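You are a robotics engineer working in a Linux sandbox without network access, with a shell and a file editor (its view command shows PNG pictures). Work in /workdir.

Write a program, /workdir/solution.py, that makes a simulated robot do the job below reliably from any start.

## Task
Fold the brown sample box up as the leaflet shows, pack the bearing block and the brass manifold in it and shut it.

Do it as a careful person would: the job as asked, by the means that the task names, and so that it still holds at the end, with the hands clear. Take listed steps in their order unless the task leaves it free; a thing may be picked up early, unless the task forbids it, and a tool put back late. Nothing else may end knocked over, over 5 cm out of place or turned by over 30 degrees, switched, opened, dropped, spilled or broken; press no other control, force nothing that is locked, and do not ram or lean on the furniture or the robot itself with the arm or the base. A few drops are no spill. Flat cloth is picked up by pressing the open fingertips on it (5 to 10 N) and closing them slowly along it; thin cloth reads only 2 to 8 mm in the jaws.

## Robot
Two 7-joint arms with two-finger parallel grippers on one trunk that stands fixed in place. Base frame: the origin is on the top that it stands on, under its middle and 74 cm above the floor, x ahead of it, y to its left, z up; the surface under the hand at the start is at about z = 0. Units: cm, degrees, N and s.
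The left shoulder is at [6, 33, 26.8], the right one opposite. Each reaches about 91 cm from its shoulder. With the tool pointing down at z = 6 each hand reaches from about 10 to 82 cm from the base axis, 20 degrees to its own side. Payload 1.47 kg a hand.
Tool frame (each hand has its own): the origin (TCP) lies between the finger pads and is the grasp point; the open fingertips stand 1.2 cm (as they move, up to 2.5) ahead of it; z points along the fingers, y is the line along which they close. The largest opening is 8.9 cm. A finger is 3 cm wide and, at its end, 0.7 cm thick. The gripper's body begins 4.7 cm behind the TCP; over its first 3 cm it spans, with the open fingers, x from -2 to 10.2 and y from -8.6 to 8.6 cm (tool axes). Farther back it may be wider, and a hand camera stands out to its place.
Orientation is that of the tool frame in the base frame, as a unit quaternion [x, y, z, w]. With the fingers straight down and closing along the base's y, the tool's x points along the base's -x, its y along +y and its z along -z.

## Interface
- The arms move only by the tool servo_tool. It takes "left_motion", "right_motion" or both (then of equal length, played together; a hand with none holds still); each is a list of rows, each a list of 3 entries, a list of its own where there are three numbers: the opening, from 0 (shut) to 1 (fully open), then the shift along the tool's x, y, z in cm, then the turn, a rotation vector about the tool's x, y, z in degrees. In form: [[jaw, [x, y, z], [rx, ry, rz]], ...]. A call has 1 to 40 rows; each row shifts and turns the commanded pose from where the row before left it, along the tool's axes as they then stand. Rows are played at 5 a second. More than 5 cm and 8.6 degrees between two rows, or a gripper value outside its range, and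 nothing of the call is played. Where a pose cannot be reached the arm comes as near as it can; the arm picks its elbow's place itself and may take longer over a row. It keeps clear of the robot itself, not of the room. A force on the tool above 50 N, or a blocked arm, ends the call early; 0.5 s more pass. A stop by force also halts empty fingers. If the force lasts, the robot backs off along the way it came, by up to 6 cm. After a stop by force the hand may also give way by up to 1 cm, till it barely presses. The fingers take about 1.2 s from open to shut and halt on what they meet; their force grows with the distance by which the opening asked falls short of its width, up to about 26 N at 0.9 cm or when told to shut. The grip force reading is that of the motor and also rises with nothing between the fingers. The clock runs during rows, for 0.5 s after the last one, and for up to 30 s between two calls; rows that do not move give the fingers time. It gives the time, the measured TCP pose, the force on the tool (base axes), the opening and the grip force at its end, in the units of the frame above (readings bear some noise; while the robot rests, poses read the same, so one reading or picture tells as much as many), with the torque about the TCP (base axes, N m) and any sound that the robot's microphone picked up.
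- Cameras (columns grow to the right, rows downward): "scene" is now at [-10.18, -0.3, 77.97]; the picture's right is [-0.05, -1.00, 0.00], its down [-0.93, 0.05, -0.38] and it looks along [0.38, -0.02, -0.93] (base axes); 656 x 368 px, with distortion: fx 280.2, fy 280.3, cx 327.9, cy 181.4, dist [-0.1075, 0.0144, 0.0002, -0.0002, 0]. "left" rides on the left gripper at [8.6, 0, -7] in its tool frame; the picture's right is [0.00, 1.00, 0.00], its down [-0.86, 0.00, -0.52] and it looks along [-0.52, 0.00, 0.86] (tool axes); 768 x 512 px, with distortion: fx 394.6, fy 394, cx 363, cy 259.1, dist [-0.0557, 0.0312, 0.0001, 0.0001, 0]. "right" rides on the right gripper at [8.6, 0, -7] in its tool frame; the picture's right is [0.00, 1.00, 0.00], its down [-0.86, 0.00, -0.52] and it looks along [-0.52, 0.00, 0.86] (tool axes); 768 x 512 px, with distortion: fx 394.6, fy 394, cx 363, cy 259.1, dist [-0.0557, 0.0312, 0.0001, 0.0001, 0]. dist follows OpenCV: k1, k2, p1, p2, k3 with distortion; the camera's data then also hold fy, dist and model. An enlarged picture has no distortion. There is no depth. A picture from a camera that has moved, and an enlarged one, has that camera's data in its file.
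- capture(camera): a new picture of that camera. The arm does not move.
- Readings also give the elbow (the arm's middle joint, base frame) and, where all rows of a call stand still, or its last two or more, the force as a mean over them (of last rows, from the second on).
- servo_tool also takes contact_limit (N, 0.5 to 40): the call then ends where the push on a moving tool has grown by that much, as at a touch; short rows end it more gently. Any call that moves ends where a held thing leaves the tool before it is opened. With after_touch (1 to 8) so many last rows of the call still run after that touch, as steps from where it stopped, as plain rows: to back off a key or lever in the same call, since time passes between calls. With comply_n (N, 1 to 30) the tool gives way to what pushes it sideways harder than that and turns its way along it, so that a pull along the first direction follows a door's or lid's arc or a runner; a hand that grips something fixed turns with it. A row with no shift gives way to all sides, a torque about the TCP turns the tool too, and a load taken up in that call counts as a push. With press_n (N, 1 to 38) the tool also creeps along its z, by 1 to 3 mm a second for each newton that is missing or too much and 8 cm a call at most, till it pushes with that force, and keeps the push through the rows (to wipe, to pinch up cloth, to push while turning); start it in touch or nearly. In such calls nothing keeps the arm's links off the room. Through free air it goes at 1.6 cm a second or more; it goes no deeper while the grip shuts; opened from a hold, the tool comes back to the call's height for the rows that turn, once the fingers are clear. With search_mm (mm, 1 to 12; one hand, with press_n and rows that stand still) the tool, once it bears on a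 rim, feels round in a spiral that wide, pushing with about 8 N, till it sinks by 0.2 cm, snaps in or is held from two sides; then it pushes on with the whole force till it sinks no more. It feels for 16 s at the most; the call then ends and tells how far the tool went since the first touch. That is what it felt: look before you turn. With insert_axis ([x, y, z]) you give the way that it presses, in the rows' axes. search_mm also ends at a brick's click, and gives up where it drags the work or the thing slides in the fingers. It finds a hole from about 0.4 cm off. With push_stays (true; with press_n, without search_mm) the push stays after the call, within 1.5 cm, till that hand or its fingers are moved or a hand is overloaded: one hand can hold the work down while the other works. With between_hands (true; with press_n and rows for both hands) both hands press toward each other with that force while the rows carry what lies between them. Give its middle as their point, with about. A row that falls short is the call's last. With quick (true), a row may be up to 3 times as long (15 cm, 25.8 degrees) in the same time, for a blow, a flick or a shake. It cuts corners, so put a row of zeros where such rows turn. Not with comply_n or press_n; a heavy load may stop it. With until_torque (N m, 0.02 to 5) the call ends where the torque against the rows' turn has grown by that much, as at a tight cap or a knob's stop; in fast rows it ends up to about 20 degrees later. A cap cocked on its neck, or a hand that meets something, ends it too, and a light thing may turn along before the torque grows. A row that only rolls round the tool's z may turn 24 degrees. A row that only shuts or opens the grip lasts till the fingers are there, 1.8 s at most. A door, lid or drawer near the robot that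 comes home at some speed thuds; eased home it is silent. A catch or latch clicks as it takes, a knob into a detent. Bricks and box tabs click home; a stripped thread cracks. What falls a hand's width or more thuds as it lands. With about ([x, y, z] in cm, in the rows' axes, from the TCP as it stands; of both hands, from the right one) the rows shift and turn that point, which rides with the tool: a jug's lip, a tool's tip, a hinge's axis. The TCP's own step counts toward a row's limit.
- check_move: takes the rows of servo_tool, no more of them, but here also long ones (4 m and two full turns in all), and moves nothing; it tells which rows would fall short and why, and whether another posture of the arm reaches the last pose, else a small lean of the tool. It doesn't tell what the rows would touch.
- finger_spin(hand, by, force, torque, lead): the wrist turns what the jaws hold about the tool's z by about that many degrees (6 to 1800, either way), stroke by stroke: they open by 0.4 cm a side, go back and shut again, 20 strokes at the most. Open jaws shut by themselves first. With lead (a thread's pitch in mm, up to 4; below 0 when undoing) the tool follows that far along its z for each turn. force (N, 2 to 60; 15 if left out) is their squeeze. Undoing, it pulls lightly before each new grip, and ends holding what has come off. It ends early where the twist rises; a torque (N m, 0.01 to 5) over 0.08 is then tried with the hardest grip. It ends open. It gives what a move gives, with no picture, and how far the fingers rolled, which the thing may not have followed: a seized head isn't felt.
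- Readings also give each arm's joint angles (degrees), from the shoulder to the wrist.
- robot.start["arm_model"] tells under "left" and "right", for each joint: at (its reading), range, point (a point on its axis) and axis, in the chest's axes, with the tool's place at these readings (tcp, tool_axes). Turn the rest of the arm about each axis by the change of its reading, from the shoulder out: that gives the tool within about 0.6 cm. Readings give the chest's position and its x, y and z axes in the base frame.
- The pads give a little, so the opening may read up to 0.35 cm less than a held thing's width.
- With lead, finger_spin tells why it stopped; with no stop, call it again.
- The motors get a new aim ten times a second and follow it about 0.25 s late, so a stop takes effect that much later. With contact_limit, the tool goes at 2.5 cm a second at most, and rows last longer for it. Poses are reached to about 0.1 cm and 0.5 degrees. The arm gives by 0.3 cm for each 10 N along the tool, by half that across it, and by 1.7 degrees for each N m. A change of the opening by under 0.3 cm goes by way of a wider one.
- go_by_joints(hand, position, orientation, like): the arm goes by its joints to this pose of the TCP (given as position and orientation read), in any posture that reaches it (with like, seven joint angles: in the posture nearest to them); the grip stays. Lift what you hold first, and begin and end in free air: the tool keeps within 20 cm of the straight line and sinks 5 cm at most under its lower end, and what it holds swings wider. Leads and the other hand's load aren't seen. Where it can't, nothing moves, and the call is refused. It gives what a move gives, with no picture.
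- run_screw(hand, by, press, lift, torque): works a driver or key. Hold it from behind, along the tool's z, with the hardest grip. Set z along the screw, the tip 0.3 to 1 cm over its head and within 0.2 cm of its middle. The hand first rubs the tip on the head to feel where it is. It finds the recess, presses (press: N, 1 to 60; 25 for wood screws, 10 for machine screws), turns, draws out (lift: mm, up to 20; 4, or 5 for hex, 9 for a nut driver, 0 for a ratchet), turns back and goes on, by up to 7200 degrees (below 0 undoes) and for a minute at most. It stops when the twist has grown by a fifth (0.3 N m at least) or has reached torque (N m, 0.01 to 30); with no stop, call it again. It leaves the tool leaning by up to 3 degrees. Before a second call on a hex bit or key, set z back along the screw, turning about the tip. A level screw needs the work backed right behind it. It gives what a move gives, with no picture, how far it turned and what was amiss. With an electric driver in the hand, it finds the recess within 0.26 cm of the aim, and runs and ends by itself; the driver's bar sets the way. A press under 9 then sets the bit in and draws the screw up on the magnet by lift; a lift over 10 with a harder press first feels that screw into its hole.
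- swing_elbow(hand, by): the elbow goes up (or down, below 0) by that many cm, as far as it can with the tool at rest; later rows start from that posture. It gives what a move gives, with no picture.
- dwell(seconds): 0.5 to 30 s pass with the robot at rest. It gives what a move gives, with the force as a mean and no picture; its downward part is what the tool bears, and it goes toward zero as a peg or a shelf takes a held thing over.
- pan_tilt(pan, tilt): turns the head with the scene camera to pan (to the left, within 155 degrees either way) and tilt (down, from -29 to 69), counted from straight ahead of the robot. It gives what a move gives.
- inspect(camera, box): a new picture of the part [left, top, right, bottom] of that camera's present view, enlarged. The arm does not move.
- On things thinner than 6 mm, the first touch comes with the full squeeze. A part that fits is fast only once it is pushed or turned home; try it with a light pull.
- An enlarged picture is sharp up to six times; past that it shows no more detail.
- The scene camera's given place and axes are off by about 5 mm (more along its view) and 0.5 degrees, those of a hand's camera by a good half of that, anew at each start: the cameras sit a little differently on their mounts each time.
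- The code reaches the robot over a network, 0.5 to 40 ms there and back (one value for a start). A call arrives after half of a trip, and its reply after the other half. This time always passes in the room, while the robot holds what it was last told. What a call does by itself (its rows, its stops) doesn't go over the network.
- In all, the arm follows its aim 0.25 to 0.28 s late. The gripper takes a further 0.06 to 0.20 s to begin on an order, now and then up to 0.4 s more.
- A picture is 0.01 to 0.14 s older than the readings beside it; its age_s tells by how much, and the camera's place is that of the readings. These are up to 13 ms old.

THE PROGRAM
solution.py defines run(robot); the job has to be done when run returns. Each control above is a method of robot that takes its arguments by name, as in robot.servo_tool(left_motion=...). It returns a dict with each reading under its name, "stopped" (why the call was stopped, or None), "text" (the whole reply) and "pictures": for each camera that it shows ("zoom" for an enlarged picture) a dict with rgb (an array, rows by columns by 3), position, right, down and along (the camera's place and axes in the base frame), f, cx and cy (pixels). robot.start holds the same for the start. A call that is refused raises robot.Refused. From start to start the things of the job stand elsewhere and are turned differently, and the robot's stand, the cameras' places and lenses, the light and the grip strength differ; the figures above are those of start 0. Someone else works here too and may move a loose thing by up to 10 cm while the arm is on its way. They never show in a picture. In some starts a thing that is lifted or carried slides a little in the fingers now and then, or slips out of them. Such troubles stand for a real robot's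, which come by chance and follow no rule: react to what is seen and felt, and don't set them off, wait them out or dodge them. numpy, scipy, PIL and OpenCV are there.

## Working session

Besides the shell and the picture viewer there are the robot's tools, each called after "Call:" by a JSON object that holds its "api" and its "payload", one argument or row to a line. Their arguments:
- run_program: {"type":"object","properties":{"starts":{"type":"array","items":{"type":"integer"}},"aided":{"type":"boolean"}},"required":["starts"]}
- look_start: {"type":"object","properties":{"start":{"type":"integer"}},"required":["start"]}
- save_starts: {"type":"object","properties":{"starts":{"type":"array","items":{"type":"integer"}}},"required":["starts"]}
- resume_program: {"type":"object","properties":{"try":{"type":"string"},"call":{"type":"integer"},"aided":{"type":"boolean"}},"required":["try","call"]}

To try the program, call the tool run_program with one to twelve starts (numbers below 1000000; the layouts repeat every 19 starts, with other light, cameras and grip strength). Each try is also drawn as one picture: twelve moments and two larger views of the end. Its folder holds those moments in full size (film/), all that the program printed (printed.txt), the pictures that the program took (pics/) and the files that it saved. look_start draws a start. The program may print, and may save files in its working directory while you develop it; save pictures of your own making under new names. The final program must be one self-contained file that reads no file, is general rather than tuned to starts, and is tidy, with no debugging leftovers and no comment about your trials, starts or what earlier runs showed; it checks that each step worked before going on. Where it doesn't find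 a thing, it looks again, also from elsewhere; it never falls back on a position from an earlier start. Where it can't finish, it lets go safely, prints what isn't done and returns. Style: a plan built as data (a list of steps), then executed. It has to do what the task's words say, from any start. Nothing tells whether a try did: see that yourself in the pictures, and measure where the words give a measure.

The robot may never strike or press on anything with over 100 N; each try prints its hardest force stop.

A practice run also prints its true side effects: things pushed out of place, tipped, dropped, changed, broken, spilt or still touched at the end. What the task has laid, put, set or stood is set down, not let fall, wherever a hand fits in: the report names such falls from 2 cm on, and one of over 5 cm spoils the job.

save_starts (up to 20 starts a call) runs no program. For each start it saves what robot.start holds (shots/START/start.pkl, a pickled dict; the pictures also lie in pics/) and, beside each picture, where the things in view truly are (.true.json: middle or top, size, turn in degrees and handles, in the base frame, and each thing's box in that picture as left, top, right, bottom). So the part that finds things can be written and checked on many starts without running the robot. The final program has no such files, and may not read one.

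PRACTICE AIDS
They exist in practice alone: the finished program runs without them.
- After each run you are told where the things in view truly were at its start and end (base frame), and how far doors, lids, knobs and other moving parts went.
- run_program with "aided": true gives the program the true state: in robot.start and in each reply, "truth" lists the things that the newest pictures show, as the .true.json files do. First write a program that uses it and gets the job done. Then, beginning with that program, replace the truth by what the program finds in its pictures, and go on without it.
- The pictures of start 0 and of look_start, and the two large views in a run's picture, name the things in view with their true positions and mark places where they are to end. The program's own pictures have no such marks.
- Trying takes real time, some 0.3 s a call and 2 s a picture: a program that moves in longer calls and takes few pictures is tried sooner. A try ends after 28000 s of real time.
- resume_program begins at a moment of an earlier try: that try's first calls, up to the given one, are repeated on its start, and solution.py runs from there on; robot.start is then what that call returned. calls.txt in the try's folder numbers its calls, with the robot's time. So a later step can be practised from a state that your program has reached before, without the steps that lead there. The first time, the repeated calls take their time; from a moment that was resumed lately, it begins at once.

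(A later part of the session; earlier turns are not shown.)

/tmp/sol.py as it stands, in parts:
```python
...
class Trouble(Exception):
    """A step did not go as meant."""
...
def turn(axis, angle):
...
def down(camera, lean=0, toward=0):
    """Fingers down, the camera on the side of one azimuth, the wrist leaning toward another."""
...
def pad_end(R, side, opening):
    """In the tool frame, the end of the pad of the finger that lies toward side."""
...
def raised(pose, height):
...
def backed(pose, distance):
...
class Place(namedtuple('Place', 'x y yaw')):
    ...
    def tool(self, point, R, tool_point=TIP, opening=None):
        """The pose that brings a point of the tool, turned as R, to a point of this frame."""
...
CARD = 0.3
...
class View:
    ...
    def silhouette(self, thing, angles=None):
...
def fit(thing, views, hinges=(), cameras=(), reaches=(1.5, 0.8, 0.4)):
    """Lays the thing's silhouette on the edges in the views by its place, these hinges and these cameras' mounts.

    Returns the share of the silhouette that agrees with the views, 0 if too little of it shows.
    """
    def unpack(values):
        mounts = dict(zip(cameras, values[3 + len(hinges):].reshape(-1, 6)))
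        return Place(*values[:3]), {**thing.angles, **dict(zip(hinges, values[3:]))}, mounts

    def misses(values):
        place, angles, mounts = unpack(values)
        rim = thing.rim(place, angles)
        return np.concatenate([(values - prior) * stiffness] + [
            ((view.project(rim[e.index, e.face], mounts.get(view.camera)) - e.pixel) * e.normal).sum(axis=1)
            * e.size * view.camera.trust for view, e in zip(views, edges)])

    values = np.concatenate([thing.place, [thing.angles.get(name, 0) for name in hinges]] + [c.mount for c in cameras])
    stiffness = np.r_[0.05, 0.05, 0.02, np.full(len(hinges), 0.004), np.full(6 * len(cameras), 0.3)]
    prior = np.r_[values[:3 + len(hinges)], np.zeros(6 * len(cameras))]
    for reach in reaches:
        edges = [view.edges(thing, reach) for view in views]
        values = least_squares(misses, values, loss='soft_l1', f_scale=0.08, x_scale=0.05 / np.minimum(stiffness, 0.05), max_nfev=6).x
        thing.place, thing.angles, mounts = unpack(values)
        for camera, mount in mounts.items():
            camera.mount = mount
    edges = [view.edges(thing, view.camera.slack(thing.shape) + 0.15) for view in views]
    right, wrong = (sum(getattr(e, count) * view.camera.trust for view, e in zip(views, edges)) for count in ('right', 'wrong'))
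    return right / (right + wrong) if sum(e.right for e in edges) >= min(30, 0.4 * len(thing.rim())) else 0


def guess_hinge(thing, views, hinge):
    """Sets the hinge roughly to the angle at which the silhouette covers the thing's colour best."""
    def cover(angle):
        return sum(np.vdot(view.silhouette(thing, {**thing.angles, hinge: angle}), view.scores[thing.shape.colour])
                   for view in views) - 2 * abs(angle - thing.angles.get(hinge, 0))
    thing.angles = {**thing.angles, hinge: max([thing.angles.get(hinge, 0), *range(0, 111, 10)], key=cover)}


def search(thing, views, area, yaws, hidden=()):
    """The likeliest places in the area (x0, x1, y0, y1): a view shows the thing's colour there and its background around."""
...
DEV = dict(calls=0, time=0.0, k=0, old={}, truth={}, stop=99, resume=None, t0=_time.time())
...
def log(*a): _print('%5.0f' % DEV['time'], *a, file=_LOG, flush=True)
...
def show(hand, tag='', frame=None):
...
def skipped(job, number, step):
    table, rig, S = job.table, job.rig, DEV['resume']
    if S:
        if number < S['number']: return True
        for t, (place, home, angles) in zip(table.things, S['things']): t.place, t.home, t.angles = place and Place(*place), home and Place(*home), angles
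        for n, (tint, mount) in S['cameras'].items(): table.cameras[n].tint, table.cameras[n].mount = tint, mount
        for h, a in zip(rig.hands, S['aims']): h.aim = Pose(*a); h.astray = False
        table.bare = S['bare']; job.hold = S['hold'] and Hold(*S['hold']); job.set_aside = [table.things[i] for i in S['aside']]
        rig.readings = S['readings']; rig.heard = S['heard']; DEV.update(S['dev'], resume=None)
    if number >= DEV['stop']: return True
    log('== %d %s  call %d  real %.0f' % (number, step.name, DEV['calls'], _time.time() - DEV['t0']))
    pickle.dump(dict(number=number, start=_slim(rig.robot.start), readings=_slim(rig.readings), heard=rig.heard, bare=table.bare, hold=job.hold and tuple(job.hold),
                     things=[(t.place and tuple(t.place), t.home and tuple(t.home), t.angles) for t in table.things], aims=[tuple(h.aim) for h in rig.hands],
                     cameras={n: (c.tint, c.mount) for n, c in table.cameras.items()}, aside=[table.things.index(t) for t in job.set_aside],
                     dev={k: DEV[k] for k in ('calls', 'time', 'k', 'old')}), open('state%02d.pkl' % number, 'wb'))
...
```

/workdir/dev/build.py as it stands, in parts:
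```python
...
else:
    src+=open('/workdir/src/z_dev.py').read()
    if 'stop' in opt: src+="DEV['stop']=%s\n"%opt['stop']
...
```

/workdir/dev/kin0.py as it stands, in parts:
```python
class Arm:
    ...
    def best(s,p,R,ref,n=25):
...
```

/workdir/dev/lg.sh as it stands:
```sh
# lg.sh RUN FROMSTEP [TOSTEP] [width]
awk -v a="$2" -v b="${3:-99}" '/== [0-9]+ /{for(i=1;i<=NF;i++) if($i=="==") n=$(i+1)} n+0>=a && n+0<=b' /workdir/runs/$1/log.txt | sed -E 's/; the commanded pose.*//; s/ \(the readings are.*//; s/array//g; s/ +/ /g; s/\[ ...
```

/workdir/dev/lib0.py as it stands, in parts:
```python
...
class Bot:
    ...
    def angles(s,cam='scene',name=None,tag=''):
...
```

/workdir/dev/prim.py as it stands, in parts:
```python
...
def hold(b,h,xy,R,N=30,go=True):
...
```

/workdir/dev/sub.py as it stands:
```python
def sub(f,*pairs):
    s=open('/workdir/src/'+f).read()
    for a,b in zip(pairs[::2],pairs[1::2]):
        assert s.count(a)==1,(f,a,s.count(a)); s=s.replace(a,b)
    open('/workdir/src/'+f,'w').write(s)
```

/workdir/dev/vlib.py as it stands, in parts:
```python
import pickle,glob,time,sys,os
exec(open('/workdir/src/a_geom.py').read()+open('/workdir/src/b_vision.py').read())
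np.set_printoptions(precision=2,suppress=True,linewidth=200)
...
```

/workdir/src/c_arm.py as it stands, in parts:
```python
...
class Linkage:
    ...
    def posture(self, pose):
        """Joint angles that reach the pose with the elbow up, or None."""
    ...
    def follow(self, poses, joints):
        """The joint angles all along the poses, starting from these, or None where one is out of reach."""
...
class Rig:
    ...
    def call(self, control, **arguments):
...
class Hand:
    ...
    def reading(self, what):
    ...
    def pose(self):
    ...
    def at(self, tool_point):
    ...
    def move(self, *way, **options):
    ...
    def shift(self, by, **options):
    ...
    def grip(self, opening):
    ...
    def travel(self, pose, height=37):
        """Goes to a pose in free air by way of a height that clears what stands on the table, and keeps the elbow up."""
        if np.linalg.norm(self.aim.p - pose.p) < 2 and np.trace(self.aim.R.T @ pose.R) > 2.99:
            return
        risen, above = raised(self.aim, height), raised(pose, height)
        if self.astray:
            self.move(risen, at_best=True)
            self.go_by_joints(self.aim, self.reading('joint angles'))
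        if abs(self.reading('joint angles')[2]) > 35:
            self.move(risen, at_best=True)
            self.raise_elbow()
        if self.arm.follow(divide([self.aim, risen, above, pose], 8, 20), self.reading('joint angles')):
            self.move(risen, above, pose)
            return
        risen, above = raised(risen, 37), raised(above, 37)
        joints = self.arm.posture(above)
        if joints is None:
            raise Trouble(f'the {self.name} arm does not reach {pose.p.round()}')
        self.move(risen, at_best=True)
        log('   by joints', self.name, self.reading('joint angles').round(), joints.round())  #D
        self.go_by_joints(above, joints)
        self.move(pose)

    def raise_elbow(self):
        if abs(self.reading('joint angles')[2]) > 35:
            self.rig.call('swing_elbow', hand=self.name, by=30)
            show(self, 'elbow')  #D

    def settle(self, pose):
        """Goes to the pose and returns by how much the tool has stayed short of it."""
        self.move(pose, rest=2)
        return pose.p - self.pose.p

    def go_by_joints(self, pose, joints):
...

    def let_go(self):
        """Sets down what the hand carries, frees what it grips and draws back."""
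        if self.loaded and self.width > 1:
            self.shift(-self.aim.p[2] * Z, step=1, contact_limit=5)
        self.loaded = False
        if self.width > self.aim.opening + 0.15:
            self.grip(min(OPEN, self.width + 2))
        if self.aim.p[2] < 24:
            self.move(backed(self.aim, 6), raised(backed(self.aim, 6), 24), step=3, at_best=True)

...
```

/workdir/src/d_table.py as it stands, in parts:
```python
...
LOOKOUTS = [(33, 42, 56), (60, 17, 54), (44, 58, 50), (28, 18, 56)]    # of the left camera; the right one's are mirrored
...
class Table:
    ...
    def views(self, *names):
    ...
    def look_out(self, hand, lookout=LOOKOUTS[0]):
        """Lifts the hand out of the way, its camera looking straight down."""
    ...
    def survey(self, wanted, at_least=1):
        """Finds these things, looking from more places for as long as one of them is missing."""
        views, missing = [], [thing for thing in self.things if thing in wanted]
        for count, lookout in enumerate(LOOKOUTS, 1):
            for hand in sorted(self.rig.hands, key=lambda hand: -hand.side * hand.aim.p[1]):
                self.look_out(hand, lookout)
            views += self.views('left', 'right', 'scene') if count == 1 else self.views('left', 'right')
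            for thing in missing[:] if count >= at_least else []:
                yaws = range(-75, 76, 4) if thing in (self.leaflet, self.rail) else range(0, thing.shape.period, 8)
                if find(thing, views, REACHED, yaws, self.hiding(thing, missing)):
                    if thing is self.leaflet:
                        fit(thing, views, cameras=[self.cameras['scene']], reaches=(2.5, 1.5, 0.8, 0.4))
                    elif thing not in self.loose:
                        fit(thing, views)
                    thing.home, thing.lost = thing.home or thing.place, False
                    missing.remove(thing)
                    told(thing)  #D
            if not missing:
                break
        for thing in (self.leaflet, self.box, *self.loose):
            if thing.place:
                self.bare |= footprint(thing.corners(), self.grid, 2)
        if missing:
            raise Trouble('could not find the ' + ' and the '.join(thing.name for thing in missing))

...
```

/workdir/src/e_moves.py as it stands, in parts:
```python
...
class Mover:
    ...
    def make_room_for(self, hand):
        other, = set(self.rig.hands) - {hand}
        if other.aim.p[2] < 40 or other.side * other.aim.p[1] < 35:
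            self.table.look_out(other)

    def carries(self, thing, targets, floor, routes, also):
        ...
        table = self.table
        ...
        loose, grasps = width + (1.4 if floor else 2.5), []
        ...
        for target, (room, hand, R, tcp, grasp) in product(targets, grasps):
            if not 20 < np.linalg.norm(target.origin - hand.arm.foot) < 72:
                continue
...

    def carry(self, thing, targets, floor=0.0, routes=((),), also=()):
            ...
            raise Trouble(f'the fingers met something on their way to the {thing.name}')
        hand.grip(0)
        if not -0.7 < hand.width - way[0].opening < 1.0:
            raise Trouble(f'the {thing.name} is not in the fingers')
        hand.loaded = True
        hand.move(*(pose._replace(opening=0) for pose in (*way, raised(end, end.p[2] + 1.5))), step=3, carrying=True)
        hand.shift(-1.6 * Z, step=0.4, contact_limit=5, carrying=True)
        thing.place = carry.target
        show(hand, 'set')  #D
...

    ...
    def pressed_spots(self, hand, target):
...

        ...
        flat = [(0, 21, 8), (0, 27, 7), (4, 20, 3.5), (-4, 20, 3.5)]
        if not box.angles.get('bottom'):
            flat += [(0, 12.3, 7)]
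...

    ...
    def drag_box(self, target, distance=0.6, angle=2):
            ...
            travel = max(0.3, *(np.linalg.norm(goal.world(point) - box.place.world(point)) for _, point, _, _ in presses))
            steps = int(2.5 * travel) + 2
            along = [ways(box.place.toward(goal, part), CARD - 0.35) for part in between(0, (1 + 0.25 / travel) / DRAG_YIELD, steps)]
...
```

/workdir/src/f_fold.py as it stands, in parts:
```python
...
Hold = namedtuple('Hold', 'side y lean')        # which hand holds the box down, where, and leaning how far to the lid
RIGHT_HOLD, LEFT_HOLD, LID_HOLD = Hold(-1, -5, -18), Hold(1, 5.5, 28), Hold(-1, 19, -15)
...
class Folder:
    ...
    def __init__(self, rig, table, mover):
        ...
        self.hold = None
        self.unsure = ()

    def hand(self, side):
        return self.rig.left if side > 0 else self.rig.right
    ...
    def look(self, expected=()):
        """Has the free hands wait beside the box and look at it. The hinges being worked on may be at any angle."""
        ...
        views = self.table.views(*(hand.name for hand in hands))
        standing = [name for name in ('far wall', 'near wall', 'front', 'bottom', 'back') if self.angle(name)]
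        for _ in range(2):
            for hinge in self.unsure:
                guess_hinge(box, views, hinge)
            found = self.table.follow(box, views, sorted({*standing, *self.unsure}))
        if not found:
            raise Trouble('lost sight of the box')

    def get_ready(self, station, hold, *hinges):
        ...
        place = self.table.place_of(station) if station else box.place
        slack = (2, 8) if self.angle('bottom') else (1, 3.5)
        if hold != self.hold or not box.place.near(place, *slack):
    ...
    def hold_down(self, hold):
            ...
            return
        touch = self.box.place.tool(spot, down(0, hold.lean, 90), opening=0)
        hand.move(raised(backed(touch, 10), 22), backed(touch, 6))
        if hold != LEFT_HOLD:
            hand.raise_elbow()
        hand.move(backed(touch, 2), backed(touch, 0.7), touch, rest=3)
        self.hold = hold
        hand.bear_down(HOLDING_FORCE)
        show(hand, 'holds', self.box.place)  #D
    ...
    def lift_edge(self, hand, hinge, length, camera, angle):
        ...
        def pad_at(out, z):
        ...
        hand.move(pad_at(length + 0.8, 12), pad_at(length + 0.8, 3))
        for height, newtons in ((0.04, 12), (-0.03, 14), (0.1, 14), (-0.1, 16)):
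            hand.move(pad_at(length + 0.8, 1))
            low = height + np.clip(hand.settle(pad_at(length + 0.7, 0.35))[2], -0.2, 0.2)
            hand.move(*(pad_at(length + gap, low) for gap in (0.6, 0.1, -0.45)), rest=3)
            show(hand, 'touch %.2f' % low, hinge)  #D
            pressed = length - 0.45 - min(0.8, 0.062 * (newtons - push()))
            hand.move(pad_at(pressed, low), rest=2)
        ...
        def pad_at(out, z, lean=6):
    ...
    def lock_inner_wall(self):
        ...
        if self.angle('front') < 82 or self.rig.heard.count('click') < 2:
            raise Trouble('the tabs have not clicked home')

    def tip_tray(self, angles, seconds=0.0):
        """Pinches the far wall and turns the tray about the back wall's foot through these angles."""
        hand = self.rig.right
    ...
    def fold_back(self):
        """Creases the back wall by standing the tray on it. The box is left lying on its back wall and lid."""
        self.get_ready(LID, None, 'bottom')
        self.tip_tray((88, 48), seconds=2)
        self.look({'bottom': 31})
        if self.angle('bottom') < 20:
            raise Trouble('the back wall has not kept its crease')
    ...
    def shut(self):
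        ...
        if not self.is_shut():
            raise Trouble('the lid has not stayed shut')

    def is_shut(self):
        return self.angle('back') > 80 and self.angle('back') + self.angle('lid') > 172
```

```bash
cd /workdir; sh dev/lg.sh 066_start1 10 11 130 | grep -v "<"; python dev/drags.py 066_start0 066_start1 066_start13;  sh dev/lg.sh 066_start0 0 99 130 | grep -E "==|TROUBLE|>>|PRINT" | cut -c1-100 | grep -v -E "== ([0-2]|[6-8]) "
```

```text
 465 == 10 fold in the near back ear call 298 real 1231
 476 elbow r tip [27.17 -9.02 6.32] err [-0.1 0.24 0.11] F [0 0 0] w 0.0 [74 -26 -38 170 -4 20 41]
 479 bear r tip [27.26 -7.09 0.38] err [-0.03 0.31 0.18] F [-1 -1 4] w 0.0 [124 -12 -78 167 26 3 19]
 481 bear r tip [27.27 -7.08 0.29] err [0.04 0.36 0.39] F [-8 -5 24] w 0.0 [126 -12 -80 167 27 3 19]
 482 bear r tip [27.28 -7.08 0.29] err [0.34 0.55 0.51] F [-5 -4 30] w 0.0 [126 -12 -81 167 27 2 18]
 484 bear r tip [27.27 -7.09 0.32] err [0.51 0.67 0.55] F [3 5 15] w 0.0 [126 -13 -80 168 27 1 18]
 485 >> stopped in row 3 (right hand): F passed its limit at 65 N
 485 TROUBLE stopped in row 3 (right hand): F passed its limit at 65 N
 485 l tip [0.11 29.73 24.82] err [0. 0. 0.] F [0 0 0] w 0.01 [0 -54 10 150 8 83 94]
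 485 r tip [0.02 -4.65 0.35] err [0. 0. 0.] F [-2 -4 8] w 0.0 [126 -12 -80 167 27 2 18]
 500 bear r tip [27.51 -7.34 0.31] err [0.23 0.07 0.11] F [-3 -4 15] w 0.0 [124 -8 -74 164 48 6 2]
 502 >> stopped in row 3 (right hand): F passed its limit at 56 N
 502 TROUBLE stopped in row 3 (right hand): F passed its limit at 56 N
 502 l tip [0.06 29.73 24.82] err [0. 0. 0.] F [0 0 -1] w 0.01 [0 -54 10 150 8 83 94]
 502 r tip [0.28 -4.84 0.32] err [0. 0. 0.] F [-3 -3 9] w 0.0 [125 -8 -75 164 49 6 2]
 505 PRINT Not done: fold in the near back ear; straighten the near side wall; fold up the front wall; roll the
 505 END call 326 real 1322
start0 l(10.8,-5) (16,11) F10 d11 
start0 l(10.8,5) (23,15) F7 d11 | r(0,-16) (13,-7) F11 d10 
start0 l(6,11.5) (25,16) F6 d12 | r(0,-16) (20,-12) F13 d12 r28 ch
start0 l(0,21) (27,19) F8 d11 l25 50
start0 l(0,21) (27,11) F9 d7 
start0 l(0,21) (26,6) F7 d1 
start1 l(9.5,23) (14,6) F9 d1 | r(10.8,5)L (13,-12) F18 d1 
start1 l(6.5,22) (12,6) F12 d10 | r(10.8,5) (14,-11) F6 d11 
start1 l(0,21) (13,10) F4 d9 | r(10.8,0) (21,-12) F9 d11 
start1 l(0,27)L (20,20) F14 d10 | r(0,12.3) (19,5) F8 d11 
start1 l(0,21) (27,19) F8 d1 | r(0,-12.3) (24,-14) F9 d3 
start1 l(0,21) (27,19) F9 d4 | r(0,-12.3) (26,-14) F10 d3 
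start1 l(0,21) (24,18) F14 d4 | r(0,-12.3) (24,-15) F4 d4 
start13 l(0,12.3) (14,10) F11 d14 | r(0,-12.3)L (17,-15) F16 d11 
start13 l(0,21) (27,19) F10 d1 | r(0,-12.3) (28,-14) F13 d1 
start13 l(0,21) (27,18) F13 d16 
start13 l(0,21) (27,5) F11 d1 
 47 >> stopped in row 2 (right hand): F changed by as much as was asked
 74 >> stopped in row 4 (right hand): F changed by as much as was asked
 100 >> stopped in row 4 (left hand): F changed by as much as was asked
 103 == 3 lay the blank out call 66 real 197
 152 >> stopped in row 28 (right hand): F changed by as much as was asked
 170 == 4 fold up the near side wall call 118 real 382
 232 == 5 fold up the far side wall call 154 real 547
 371 == 9 fold in the near front ear call 226 real 924
 395 == 10 fold in the near back ear call 234 real 993
 414 >> stopped in row 4 (right hand): F passed its limit at 58 N
 414 TROUBLE stopped in row 4 (right hand): F passed its limit at 58 N
 459 == 11 straighten the near side wall call 271 real 1154
 469 == 12 fold up the front wall call 277 real 1184
 530 == 13 roll the inner wall over the ears call 308 real 1348
 560 == 14 click the tabs home call 316 real 1430
 593 >> heard: click, click
 598 == 15 fold the back wall call 337 real 1550
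 623 >> stopped in row 25 (left hand): F passed its limit at 50 N
 684 TROUBLE the back wall has not kept its crease
 720 == 16 fold the far wing call 400 real 1840
 784 == 17 fold the near wing call 439 real 1968
 830 == 18 fold the flap call 465 real 2062
 866 == 19 set the box on its bottom call 483 real 2141
 899 == 20 pack the bearing block call 499 real 2196
 919 >> stopped in row 1 (left hand): F changed by as much as was asked
 919 TROUBLE the fingers met something on their way to the bearing block
 950 == 21 pack the manifold call 521 real 2287
 990 == 22 shut the box call 534 real 2363
 1030 >> stopped in row 10 (left hand): the held thing left the tool
 1060 == 23 push the box aside call 576 real 2479
 1078 == 24 put back what was moved call 584 real 2498
 1095 >> stopped in row 4 (right hand): F changed by as much as was asked
 1123 == 25 take the hands away call 606 real 2539
 1123 PRINT The box is folded, packed and shut.
```

```bash
cd /workdir; sh dev/lg.sh 066_start0 15 22 125 | grep -v -E "bear [lr]|elbow|pressed [lr] tip \[2|dragged" | awk '{k=$2} k ~ /^</ && k==last {next} {last=k; print}' | cut -c1-125
```

```text
 598 == 15 fold the back wall call 337 real 1550
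 606 <66> box (27.4 -1.6 0.2) err -0.03 0.17 0.2 bo=-2 sh 1.00
 606 drag [('left', (0, 21, 0), ([0., 0., -1.]))] [26. -16. 0.22]
 614 <68> box (27.3 -1.9 -0.2) err -0.10 -0.10 -0.2 sh 0.94
 623 >> stopped in row 25 (left hand): F passed its limit at 50 N
 624 <70> box (27.2 -10.0 0.8) err -0.12 -0.07 -0.2 sh 0.92
 624 drag [('left', (0, 21, 0), ([0., 0., -1.]))] [26. -16. 0.83]
 634 <72> box (26.4 -15.4 1.4) err -0.08 -0.05 -0.6 sh 0.90
 634 drag [('left', (0, 21, 0), ([0., 0., -1.]))] [26. -16. 1.38]
 640 <74> box (26.2 -16.0 1.6) err -0.14 0.02 -0.4 sh 0.90
 650 <76> box (26.3 -15.8 2.0) err -0.04 0.20 0.0 sh 1.00
 662 tray r tip [8.54 1.51 1.84] err [-0.11 0.06 0.04] F [0 0 0] w 0.32 [88 -85 -107 156 -80 45 -39]
 684 [77l] b=33
 684 <78> box (26.6 -16.2 1.7) err 0.33 -0.15 -0.3 nw=88 fw=92 f=115 bo=0 sh 0.58
 684 TROUBLE the back wall has not kept its crease
 684 l tip [-0.54 30.52 24.84] err [-0.01 0.07 -0.16] F [0 0 0] w 0.01 [28 -44 13 145 9 78 127]
 684 r tip [-0.24 -21.45 25.03] err [-0.01 0.09 0.03] F [0 -1 0] w 0.0 [27 -62 -25 149 -22 90 103]
 684 <80> box (26.4 -16.3 2.0) err 0.14 -0.19 0.0 sh 0.58
 699 tray r tip [8.67 1.55 1.97] err [0.02 0.05 -0.06] F [0 0 0] w 0.27 [85 -95 -105 156 -84 57 -36]
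 720 [81l] b=35
 720 <82> box (26.4 -16.0 2.1) err 0.06 0.04 0.1 nw=90 fw=90 f=482 bo=34 sh 0.98
 720 == 16 fold the far wing call 400 real 1840
 720 <84> box (26.4 -16.0 2.1) err 0.07 0.04 0.1 f=515 sh 0.98
 740 holds r tip [0.06 19.01 0.27] err [0.39 0.71 1.28] F [1 0 29] w 0.02 [93 10 -28 149 59 13 7]
 740 <85> box (26.4 -16.0 2.1) err 0.10 0.06 0.1 sh 1.00
 746 touch 0.24 l tip [2.5 -0.1 0.51] err [0.46 -0.09 0.14] F [9 0 -1] w 4.14 [28 11 10 141 3 32 127]
 750 lifted l tip [0.55 0.07 3.48] err [0.08 0.07 -0.09] F [0 0 0] w 4.02 [28 4 11 143 5 37 127]
 754 touch -0.02 l tip [2.48 -0.02 0.31] err [0.44 -0.01 0.19] F [8 0 0] w 4.17 [28 11 10 141 3 32 127]
 759 lifted l tip [0.68 -0.02 3.49] err [0.35 -0.01 0.18] F [7 0 3] w 4.12 [29 4 11 144 5 36 128]
 763 [86l] fg=24
 763 <86> box (26.3 -16.0 2.0) err 0.00 0.06 0.0 fg=20 sh 1.00
 772 bent 156.7 l tip [-4.81 -0.06 2.1] err [0.01 -0.05 0.18] F [1 0 4] w 4.0 [26 10 13 139 16 49 118]
 784 [87l] fg=95
 784 <87> box (26.4 -16.0 2.1) err 0.02 0.07 0.1 fg=96 sh 1.00
 784 == 17 fold the near wing call 439 real 1968
 790 touch 0.18 l tip [2.49 -0.02 0.17] err [0.45 -0.03 -0.15] F [14 1 2] w 4.29 [30 -14 52 169 18 20 155]
 794 lifted l tip [0.97 -0.01 3.42] err [0.17 -0.02 -0.09] F [0 0 0] w 3.97 [34 -24 45 168 22 30 150]
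 799 touch 0.17 l tip [2.45 -0.04 0.18] err [0.41 -0.03 -0.12] F [14 0 4] w 4.29 [31 -14 51 169 17 20 156]
 804 lifted l tip [1.04 -0.04 3.52] err [0.36 -0.03 0.02] F [10 -2 5] w 4.22 [35 -23 44 168 21 30 150]
 808 [88l] ng=20
 808 <88> box (26.4 -16.0 2.0) err -0.06 0.06 0.0 ng=17 sh 1.00
 817 bent 153.0 l tip [-4.76 0.03 2.18] err [-0.03 0.03 0.05] F [1 -2 4] w 4.02 [13 -21 63 170 1 16 165]
 830 [89l] ng=92
 830 <89> box (26.4 -16.0 2.0) err -0.00 0.08 0.0 bo=32 ng=93 sh 1.00
 830 == 18 fold the flap call 465 real 2062
 837 touch 0.19 l tip [2.39 0.06 0.21] err [0.31 0.05 -0.12] F [8 -1 2] w 4.17 [55 -14 -17 174 1 16 40]
 842 lifted l tip [0.85 0.1 3.57] err [0.37 0.08 0.01] F [9 1 5] w 4.19 [55 -22 -15 172 -3 26 46]
 847 [90l] fl=19
 847 <90> box (26.4 -16.1 2.0) err 0.05 -0.06 0.0 fl=16 sh 1.00
 857 bent 94.2 l tip [-2.22 0.14 3.35] err [0.49 0.12 -0.08] F [16 -1 5] w 3.93 [56 -16 -10 169 5 23 44]
 866 [91l] fl=51
 866 <91> box (26.4 -16.3 2.2) err 0.09 -0.01 0.2 fl=49 sh 1.00
 866 == 19 set the box on its bottom call 483 real 2141
 872 <93> box (26.4 -16.3 2.2) err 0.09 -0.04 0.2 f=508 bo=35 sh 0.99
 885 tray r tip [8.55 3.7 5.53] err [-0.09 -0.05 0.06] F [0 0 0] w 0.28 [115 -42 -83 148 -55 52 -18]
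 899 [94l] b=34
 899 <95> box (26.3 -16.3 2.1) err 0.04 -0.14 0.1 f=536 bo=-0 b=32 sh 1.00
 899 == 20 pack the bearing block call 499 real 2196
 899 tight 0.66 to carry the bearing block
 912 <96> bearing block (51.1 -12.8 -31.9) err 0.21 -0.14 0.1 sh 1.00
 912 tight 0.66 to carry the bearing block
 912 carry bearing block left [29.43 -16.22 -87.93] lift 11 4 z [0.01 -0.34 -0.94]
 919 >> stopped in row 1 (left hand): F changed by as much as was asked
 919 TROUBLE the fingers met something on their way to the bearing block
 919 l tip [23.72 3.44 1.8] err [0. 0. 0.] F [-1 0 1] w 6.16 [45 34 1 110 -19 17 31]
 919 r tip [3.26 -25.82 43.5] err [0. 0. 0.] F [0 0 0] w 0.0 [48 -79 -18 130 -38 98 25]
 926 <99> bearing block (54.0 -9.0 -30.3) err 0.07 -0.63 0.7 
 926 tight 0.66 to carry the bearing block
 934 <100> bearing block (54.1 -8.5 -30.6) err 0.24 -0.14 0.4 sh 1.00
 934 tight 0.66 to carry the bearing block
 934 carry bearing block left [29.43 -16.22 -87.93] lift 11 4 z [0.01 -0.34 -0.94]
 948 set l tip [29.34 -14.85 1.03] err [-0.03 -0.19 0.17] F [1 0 3] w 4.42 [35 25 26 132 -2 8 -29]
 950 <101> bearing block (29.4 -16.1 -87.6) err 0.09 -0.27 0.4 sh 1.00
 950 == 21 pack the manifold call 521 real 2287
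 950 tight 0.77 to carry the manifold
 964 <102> manifold (24.3 49.7 130.3) err 0.27 -0.29 0.3 sh 1.00
 964 tight 0.77 to carry the manifold
 964 carry manifold left [22.83 -16.46 92.07] lift 15 14 z [0.01 -0.34 -0.94]
 987 set l tip [22.87 -17.5 1.09] err [0.02 -0.19 0.13] F [0 0 -1] w 3.21 [96 24 -22 128 57 15 -64]
 990 <103> manifold (22.9 -16.3 92.3) err 0.07 -0.24 0.3 sh 1.00
 990 == 22 shut the box call 534 real 2363
 1002 <105> box (26.3 -16.4 2.1) err 0.02 -0.21 0.1 b=34 l=-3 sh 1.00
 1020 swung l tip [1.06 2.36 8.78] err [0.07 -0.11 0.23] F [0 0 2] w 0.0 [174 -21 -114 136 -27 18 82]
 1020 swung r tip [0.99 -11.08 3.25] err [-0.01 -0.16 -0.05] F [0 0 0] w 0.0 [43 -81 -106 163 -52 63 5]
 1027 [106r] fl=57 l=67 b=84 fbe=89 nbe=89
 1030 >> stopped in row 10 (left hand): the held thing left the tool
 1032 tucked l tip [1.02 3.88 5.72] err [0.03 -0.11 0.05] F [0 2 4] w 8.93 [176 -28 -127 140 -72 -2 115]
 1032 tucked r tip [1.12 -6.61 6.56] err [0.13 -0.04 0.09] F [0 -2 -1] w 0.0 [56 -66 -70 174 -51 55 40]
 1032 [108r] fl=118 b=87
 1034 lowered l tip [1. 3.8 5.2] err [-0.01 -0.13 0.32] F [1 0 7] w 8.81 [171 -33 -114 136 -58 18 104]
 1034 lowered r tip [1.1 -7.06 6.6] err [0.09 -0.06 0.07] F [0 -3 -3] w 0.0 [52 -69 -75 174 -51 55 33]
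 1036 [110r] fl=94 l=80
 1041 pressed l tip [0.95 3.98 4.84] err [-0.05 0.01 -0.03] F [0 0 0] w 8.6 [171 -33 -115 136 -58 19 104]
 1041 pressed r tip [1.1 -4.94 5.99] err [0.1 -0.06 0.07] F [0 0 1] w 0.0 [59 -61 -70 174 -50 48 42]
 1060 [112l] fl=88 l=92
 1060 <113> box (26.6 -16.6 1.9) err 0.25 0.18 -0.1 nw=88 fw=92 f=541 fl=88 b=102 l=89 sh 1.00
```

```bash
cd /workdir; cat > dev/lifts.py <<'E'
import sys,re
for r in sys.argv[1:]:
    out=[]
    for l in open('/workdir/runs/%s/log.txt'%r):
        m=re.search(r'== (\d+)',l)
        if m: step=m.group(1)
        g=lambda k:[float(x) for x in re.search(k+r' \[(.*?)\]',l).group(1).split()]
        if ' touch ' in l and 'tip' in l: t='%s: low %s pad %.2f F%d,%d'%(step,l.split()[2],g('tip')[2]-0.21,g('F')[0],g('F')[2])
        if ' lifted ' in l: out.append('%s -> %s'%(t,'%d'%g('F')[0] if g('F')[0]>2 else 'FAIL'))
    print(r[4:],' | '.join(out))
E
python dev/lifts.py 065_start13 065_start0 065_start6 066_start13 066_start0 066_start1; sh dev/lg.sh 066_start13 12 14 125 | grep -v -E "bear [lr]|elbow" | awk '{k=$2} k ~ /^</ && k==last {next} {last=k; print}' | sed -E 's/\[[-0-9 ]+\]$//' | cut -c1-100
```

```text
start13 4: low l pad 0.25 F3,5 -> FAIL | 4: low l pad 0.24 F3,5 -> FAIL | 4: low l pad 0.24 F3,6 -> FAIL | 4: low l pad 0.00 F14,1 -> 11 | 5: low l pad 0.06 F2,0 -> 6
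start0 4: low l pad -0.02 F11,4 -> 13 | 5: low l pad -0.01 F7,0 -> FAIL | 5: low l pad 0.11 F5,1 -> 4
start6 4: low l pad 0.03 F10,0 -> 14 | 5: low l pad 0.01 F9,0 -> 7
start13 4: low 0.07 pad -0.02 F9,3 -> 12 | 5: low 0.05 pad 0.09 F8,0 -> 7 | 12: low 0.00 pad -0.03 F10,6 -> 11 | 16: low 0.18 pad 0.10 F9,0 -> 8 | 17: low 0.14 pad -0.04 F11,5 -> 11 | 18: low 0.13 pad -0.04 F10,8 -> 12
start0 4: low -0.11 pad -0.04 F11,4 -> 13 | 5: low 0.16 pad 0.11 F5,0 -> FAIL | 5: low -0.13 pad 0.00 F3,4 -> 7 | 12: low -0.16 pad -0.04 F15,12 -> 13 | 16: low 0.24 pad 0.30 F9,-1 -> FAIL | 16: low -0.02 pad 0.10 F8,0 -> 7 | 17: low 0.18 pad -0.04 F14,2 -> FAIL | 17: low 0.17 pad -0.03 F14,4 -> 10 | 18: low 0.19 pad 0.00 F8,2 -> 9
start1 4: low 0.24 pad 0.09 F12,0 -> 8 | 5: low 0.18 pad 0.11 F6,0 -> 7
 408 == 12 fold up the front wall call 245 real 1023
 415 <54> box (27.2 -2.6 0.2) err 0.02 0.20 0.2 sh 1.00
 428 holds l tip [0.03 5.42 0.31] err [0.35 -0.4 0.76] F [-1 0 31] w 0.01 
 428 <55> box (27.2 -2.9 0.2) err 0.01 -0.06 0.2 f=1 sh 1.00
 435 touch 0.00 r tip [3.34 0.03 0.18] err [0.2 0.03 0.04] F [10 1 6] w 4.23 
 440 lifted r tip [1.85 -0.11 3.89] err [0.27 -0.1 0.02] F [11 -1 5] w 4.23 
 445 [56r] s=6
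 445 <56> box (27.2 -2.8 -0.1) err 0.00 -0.11 -0.1 s=5 i=8 sh 1.00
 455 front r tip [-4.32 -0.05 9.61] err [0.04 -0.05 -0.04] F [1 1 1] w 4.05 
 465 [57r] f=48 s=9
 465 <57> box (27.2 -2.8 -0.2) err -0.01 -0.09 -0.2 f=47 s=9 i=10 sh 1.00
 465 == 13 roll the inner wall over the ears call 274 real 1179
 482 curled r tip [0.1 -4.46 2.15] err [0.1 0.33 0.26] F [-2 3 3] w 0.01 
 493 [58r] f=52 i=30
 493 <58> box (27.2 -2.8 -0.3) err -0.02 -0.08 -0.3 f=50 s=57 i=26 sh 1.00
 493 == 14 click the tabs home call 281 real 1258
 502 roll r tip [0.04 -5.63 4.28] err [0.03 0.02 0.57] F [-5 -6 15] w 5.92 
 504 roll r tip [0.06 -5.71 3.13] err [0.04 0.04 0.43] F [-4 -3 10] w 5.77 
 506 roll r tip [0.08 -5.77 2.14] err [0.07 0.29 0.32] F [-3 2 6] w 5.28 
 507 roll r tip [0.06 -6.16 1.03] err [0.05 0.32 -0.01] F [-1 7 0] w 4.23 
 509 roll r tip [0.05 -7.27 0.56] err [0.06 -0.31 0.04] F [1 -5 1] w 2.02 
 510 roll r tip [0.04 -7.41 0.44] err [0.04 -0.05 -0.06] F [1 -2 0] w 1.71 
 512 roll r tip [0.03 -7.63 0.99] err [0.03 0.02 -0.06] F [1 0 -3] w 1.11 
 515 pinch r tip [0.01 -7.81 0.71] err [0.01 0.06 -0.13] F [1 1 -4] w 0.92 
 525 >> heard: click, click
 525 press r tip [0.02 -7.54 5.78] err [0.02 0.14 0.68] F [-6 -4 17] w 0.0 
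 530 [59r] fw=89 nw=89 i=95 f=90 s=84 ffe=90 nfe=90
 530 <59> box (27.2 -3.0 -0.5) err 0.08 -0.28 -0.5 nw=90 fw=90 f=104 s=86 i=93 sh 1.00
```

```bash
cd /workdir; cat > /tmp/p.py <<'E'
exec(open('dev/sub.py').read())
sub('b_vision.py',
'''def guess_hinge(thing, views, hinge):
    """Sets the hinge roughly to the angle at which the silhouette covers the thing's colour best."""
    def cover(angle):
        return sum(np.vdot(view.silhouette(thing, {**thing.angles, hinge: angle}), view.scores[thing.shape.colour])
                   for view in views) - 2 * abs(angle - thing.angles.get(hinge, 0))
    thing.angles = {**thing.angles, hinge: max([thing.angles.get(hinge, 0), *range(0, 111, 10)], key=cover)}
''','''def guess_angles(thing, views, changes):
    """Makes that change of the hinges' angles, if any, with which the silhouette covers the thing's colour best."""
    def cover(angles):
        return (sum(np.vdot(view.silhouette(thing, angles), view.scores[thing.shape.colour]) for view in views)
                - 2 * sum(abs(angle - thing.angles.get(hinge, 0)) for hinge, angle in angles.items()))
    thing.angles = max([{**thing.angles, **change} for change in ({}, *changes)], key=cover)
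''',
"""        thing.place, thing.angles, mounts = unpack(values)
""","""        values[3:3 + len(hinges)] = values[3:3 + len(hinges)].clip(-25, 120)
        thing.place, thing.angles, mounts = unpack(values)
""")
sub('c_arm.py',
"""            self.move(risen, at_best=True)
            self.raise_elbow()
""","""            self.move(risen, at_best=True)
            self.rig.call('swing_elbow', hand=self.name, by=30)
            show(self, 'elbow')  #D
""",
'''    def raise_elbow(self):
        if abs(self.reading('joint angles')[2]) > 35:
            self.rig.call('swing_elbow', hand=self.name, by=30)
            show(self, 'elbow')  #D

    def settle(self, pose):
        """Goes to the pose and returns by how much the tool has stayed short of it."""
        self.move(pose, rest=2)
        return pose.p - self.pose.p
''','''    def centre_elbow(self):
        joints = self.arm.posture(self.aim)
        if joints is not None and np.abs(joints - self.reading('joint angles')).max() < 60:
            self.go_by_joints(self.aim, joints)
''',
'''    def let_go(self):
        """Sets down what the hand carries, frees what it grips and draws back."""
        if self.loaded and self.width > 1:
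            self.shift(-self.aim.p[2] * Z, step=1, contact_limit=5)
''','''    def let_go(self):
        """Sets down what the hand carries, frees what it grips and draws back."""
        if self.loaded and self.width > 1:
            self.shift(-self.aim.p[2] * Z, step=0.5, contact_limit=5)
''')
sub('d_table.py',
"key=lambda hand: -hand.side * hand.aim.p[1]):\n                self.look_out","key=lambda hand: hand.side * hand.aim.p[1]):\n                self.look_out")
sub('e_moves.py',
"""        if other.aim.p[2] < 40 or other.side * other.aim.p[1] < 35:
            self.table.look_out(other)
""","""        self.table.look_out(other, LOOKOUTS[2])
""",
"""            if not 20 < np.linalg.norm(target.origin - hand.arm.foot) < 72:""",
"""            if not 20 < np.linalg.norm(target.origin - hand.arm.foot) < 72 or hand.side * target.y < -22:""",
"""        hand.grip(0)
        if not -0.7 < hand.width - way[0].opening < 1.0:""","""        hand.grip(0)
        table.views(hand.name); log('   GRASP', thing.name, DEV['k'])  #D
        if not -0.7 < hand.width - way[0].opening < 1.0:""",
"""        hand.move(*(pose._replace(opening=0) for pose in (*way, raised(end, end.p[2] + 1.5))), step=3, carrying=True)
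        hand.shift(-1.6 * Z, step=0.4, contact_limit=5, carrying=True)
""","""        hand.move(*(pose._replace(opening=0) for pose in (*way, raised(end, min(way[-1].p[2], end.p[2] + 8)))), step=3, carrying=True)
        for newtons in (5, 12):
            if hand.aim.p[2] > end.p[2] + 0.5:
                hand.shift((end.p[2] - 0.1 - hand.aim.p[2]) * Z, step=0.4, contact_limit=newtons, carrying=True)
""",
"steps = int(2.5 * travel) + 2","steps = int(3 * travel) + 2")
sub('f_fold.py',
"""        standing = [name for name in ('far wall', 'near wall', 'front', 'bottom', 'back') if self.angle(name)]
        for _ in range(2):
            for hinge in self.unsure:
                guess_hinge(box, views, hinge)
            found = self.table.follow(box, views, sorted({*standing, *self.unsure}))
        if not found:
""","""        crease = self.angle('bottom') + self.angle('back')
        if 10 < crease < 60 and not self.hold:
            guess_angles(box, views, [{'bottom': crease, 'back': 0}, {'bottom': 0, 'back': crease}])
        springy = [name for name in (('bottom', 'back') if self.locked else ('far wall', 'near wall', 'front')) if self.angle(name) > 5]
        for _ in range(2):
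            for hinge in self.unsure:
                guess_angles(box, views, [{hinge: angle} for angle in range(0, 111, 10)])
            found = self.table.follow(box, views, sorted({*springy, *self.unsure}))
        if not found:
""",
"""        self.unsure = ()
""","""        self.unsure = ()
        self.locked = False
""",
"slack = (2, 8) if self.angle('bottom') else (1, 3.5)","slack = (2, 8) if self.angle('bottom') + self.angle('back') > 10 else (1, 3.5)",
"""        touch = self.box.place.tool(spot, down(0, hold.lean, 90), opening=0)
        hand.move(raised(backed(touch, 10), 22), backed(touch, 6))
        if hold != LEFT_HOLD:
            hand.raise_elbow()
        hand.move(backed(touch, 2), backed(touch, 0.7), touch, rest=3)
        self.hold = hold
""","""        hinge, lid_up = np.array([0, 8.15, CARD / 2]), max(0, self.angle('back'))
        arc = [self.box.place.tool(hinge + turn(X, angle) @ (spot - hinge), down(0, hold.lean, 90), opening=0)
               for angle in np.linspace(lid_up, 0, 1 + int(lid_up / 3))]
        hand.move(raised(backed(arc[0], 10), 22))
        if hand is self.rig.right:
            hand.centre_elbow()
        hand.move(backed(arc[0], 6), backed(arc[0], 2), backed(arc[0], 0.7), *arc, rest=3)
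        self.hold = hold
        self.box.angles.update(bottom=self.angle('bottom') + lid_up, back=0)
""",
"""        for height, newtons in ((0.04, 12), (-0.03, 14), (0.1, 14), (-0.1, 16)):
            hand.move(pad_at(length + 0.8, 1))
            low = height + np.clip(hand.settle(pad_at(length + 0.7, 0.35))[2], -0.2, 0.2)
            hand.move(*(pad_at(length + gap, low) for gap in (0.6, 0.1, -0.45)), rest=3)
            show(hand, 'touch %.2f' % low, hinge)  #D
""","""        low = 0.04
        for newtons in (13, 14, 15, 16, 16, 16):
            hand.move(pad_at(length + 0.8, 0.6), *(pad_at(length + gap, low) for gap in (0.7, 0.1, -0.45)), rest=3)
            show(hand, 'touch %.2f' % low, hinge)  #D
            height = hand.at(pad_end(R, X, 4))[2]
            if height > 0.17:
                low = max(-0.25, low - height + 0.08)
                continue
""",
"""            raise Trouble('the tabs have not clicked home')
""","""            raise Trouble('the tabs have not clicked home')
        self.locked = True
        self.box.angles.update({name: 90 for name, angle in self.box.angles.items() if angle > 60})
""",
"""        self.tip_tray((88, 48), seconds=2)
        self.look({'bottom': 31})
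        if self.angle('bottom') < 20:""","""        self.tip_tray((88, 38), seconds=2)
        self.look({'bottom': 33, 'back': 0})
        if self.angle('bottom') + self.angle('back') < 20:""",
'''        """Creases the back wall by standing the tray on it. The box is left lying on its back wall and lid."""''',
'''        """Creases the back wall by standing the tray on it. The box may then rest on its lid as well as on its bottom."""''',
"""            raise Trouble('the lid has not stayed shut')
""","""            raise Trouble('the lid has not stayed shut')
        self.box.angles.update(back=88, lid=92)
""")
sub('z_dev.py',"job.hold = S['hold'] and Hold(*S['hold']);","job.hold = S['hold'] and Hold(*S['hold']); job.locked = number > 14;")
E
python /tmp/p.py; grep -n "guess_hinge" src/*.py dev/dry.py dev/vlib.py; python dev/build.py out=/tmp/sol.py; sed -n 60,80p dev/dry.py | cut -c1-220
```

```text
dev/dry.py:68:guess_hinge=lambda *a:None
1742 lines
        f='/workdir/runs/055_start%d/p%02d'%(s.n,s.pics.pop(0)); d=pickle.load(open(f+'.pkl','rb')); d['rgb']=cv2.imread(f+'.png')[...,::-1]
        return dict(pictures={camera:d})
keep=lambda *a:None
_views=Table.views
Table.views=lambda t,*n:_views(t,*n) if t.rig.robot.r.pics else []
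Table.follow=lambda *a:True
_fit=fit
def fit(thing,views,*a,**k): return _fit(thing,views,*a,**k) if views else 1.0
guess_hinge=lambda *a:None
STEP=[0]
def skipped(job,number,step):
    global JOB; JOB=job; STEP[0]=number; log('== %d %s cpu %.0f'%(number,step.name,time.process_time()))
for n in map(int,[a for a in sys.argv[1:] if a.isdigit()]):
    _LOG=open('log%d.txt'%n,'w'); DEV['time']=0; F=Fake(n); t0=time.process_time(); print('--- layout',n)
    import contextlib; o=io.StringIO()
    with contextlib.redirect_stdout(o): run(F)
    print(o.getvalue()[:90].split('\n')[0]); print('sim %.0f s, cpu %.0f s'%(F.t,time.process_time()-t0))
    for k in sorted({k for k,_ in F.worst}):
        w={n:v for (m,n),v in F.worst.items() if m==k and v<1.2}
        if w: print('  ',k,PLAN[k].name,' '.join('%s %.1f'%x+(str(F.where[k,x[0]]).replace(' ','') if VERB and x[1]<0.5 else '') for x in w.items()))
    for b in F.bad[:3]: print('   UNREACHED',b)
```

```bash
cd /workdir; sed -i 's/^guess_hinge=/guess_angles=/' dev/dry.py; cat > /tmp/p.py <<'E'
exec(open('dev/sub.py').read())
sub('e_moves.py',"if not box.angles.get('bottom'):","if box.angles.get('bottom', 0) < 5:")
E
python /tmp/p.py; python dev/build.py out=/tmp/sol.py; (timeout 500 python dev/dry.py 6 | grep -v UNREA | cut -c1-200) & (timeout 500 python dev/dry.py 7 | grep -v UNREA| cut -c1-200); wait;  grep -h -E " carry |TROUBLE" /tmp/dry/log6.txt /tmp/dry/log7.txt | sed -E 's/array//g; s/ +/ /g' | cut -c1-150; python dev/build.py
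```

```text
1742 lines
--- layout 7
The box is folded, packed and shut.
sim 853 s, cpu 61 s
   3 lay the blank out l-q4 0.6
   4 fold up the near side wall l-post -0.2 l-q7 0.3
   5 fold up the far side wall l-leaflet 0.9 hands 0.7
   7 fold in the far front ear r-rail 0.0
   9 fold in the near front ear r-q4 0.6
   10 fold in the near back ear l-post 0.1
   11 straighten the near side wall l-q7 1.0
   12 fold up the front wall r-q4 0.6
   15 fold the back wall l-q4 0.6
   16 fold the far wing hands -0.4
   17 fold the near wing l-q7 0.3 hands 0.3
   18 fold the flap hands -0.5
   21 pack the manifold l-bearing block 0.8
   22 shut the box r-rail -0.7 r-q4 0.6
   23 push the box aside r-q4 0.8 r-q3 1.1
   24 put back what was moved r-q3 1.1
   unreached in steps [3, 4, 9, 17, 22]
--- layout 6
The box is folded, packed and shut.
sim 833 s, cpu 81 s
   3 lay the blank out l-q4 0.6
   4 fold up the near side wall l-post -0.2 l-q7 0.3
   5 fold up the far side wall l-leaflet 0.6 hands 0.7
   7 fold in the far front ear r-rail 0.3
   9 fold in the near front ear r-q4 0.6
   10 fold in the near back ear l-post 0.1
   11 straighten the near side wall l-q7 1.0
   12 fold up the front wall r-q4 0.6
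   15 fold the back wall l-q4 0.6
   16 fold the far wing hands -0.4
   17 fold the near wing l-q7 0.3 hands 0.3
   18 fold the flap hands -0.5
   20 pack the bearing block l-manifold 1.1
   21 pack the manifold l-bearing block 0.8
   22 shut the box r-rail -0.7 r-q4 0.6
   23 push the box aside r-q4 0.7
   unreached in steps [4, 9, 17, 22, 23]
 48 carry stapler left [66. 42. 77.7] lift 7 11 z [ 0. 0. -1.]
 68 carry bearing block left [56. 52. 55.31] lift 11 11 z [ 0. 0. -1.]
 647 tight 0.67 to carry the bearing block
 658 tight 0.67 to carry the bearing block
 658 carry bearing block left [ 29.1 -16. -90. ] lift 15 13 z [ 0. -0.34 -0.94]
 677 tight 0.78 to carry the manifold
 683 tight 0.78 to carry the manifold
 683 carry manifold left [ 22.5 -16. -90. ] lift 15 13 z [ 0. -0.34 -0.94]
 793 carry stapler left [ 20.26 -14.69 32.7 ] lift 7 11 z [ 0. 0. -1.]
 53 carry stapler left [34. 54. 32.47] lift 7 10 z [ 0. 0. -1.]
 73 carry bearing block left [62. 40. 68.85] lift 7 11 z [ 0. 0. -1.]
 660 tight 0.67 to carry the bearing block
 671 tight 0.67 to carry the bearing block
 671 carry bearing block left [ 29.1 -16. -90. ] lift 15 9 z [ 0. -0.34 -0.94]
 687 tight 0.78 to carry the manifold
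 692 tight 0.78 to carry the manifold
 692 carry manifold left [ 22.5 -16. -90. ] lift 15 13 z [ 0. -0.34 -0.94]
 804 carry stapler left [ 19.98 -14.01 32.47] lift 11 10 z [ 0. 0. -1.]
1742 lines
```

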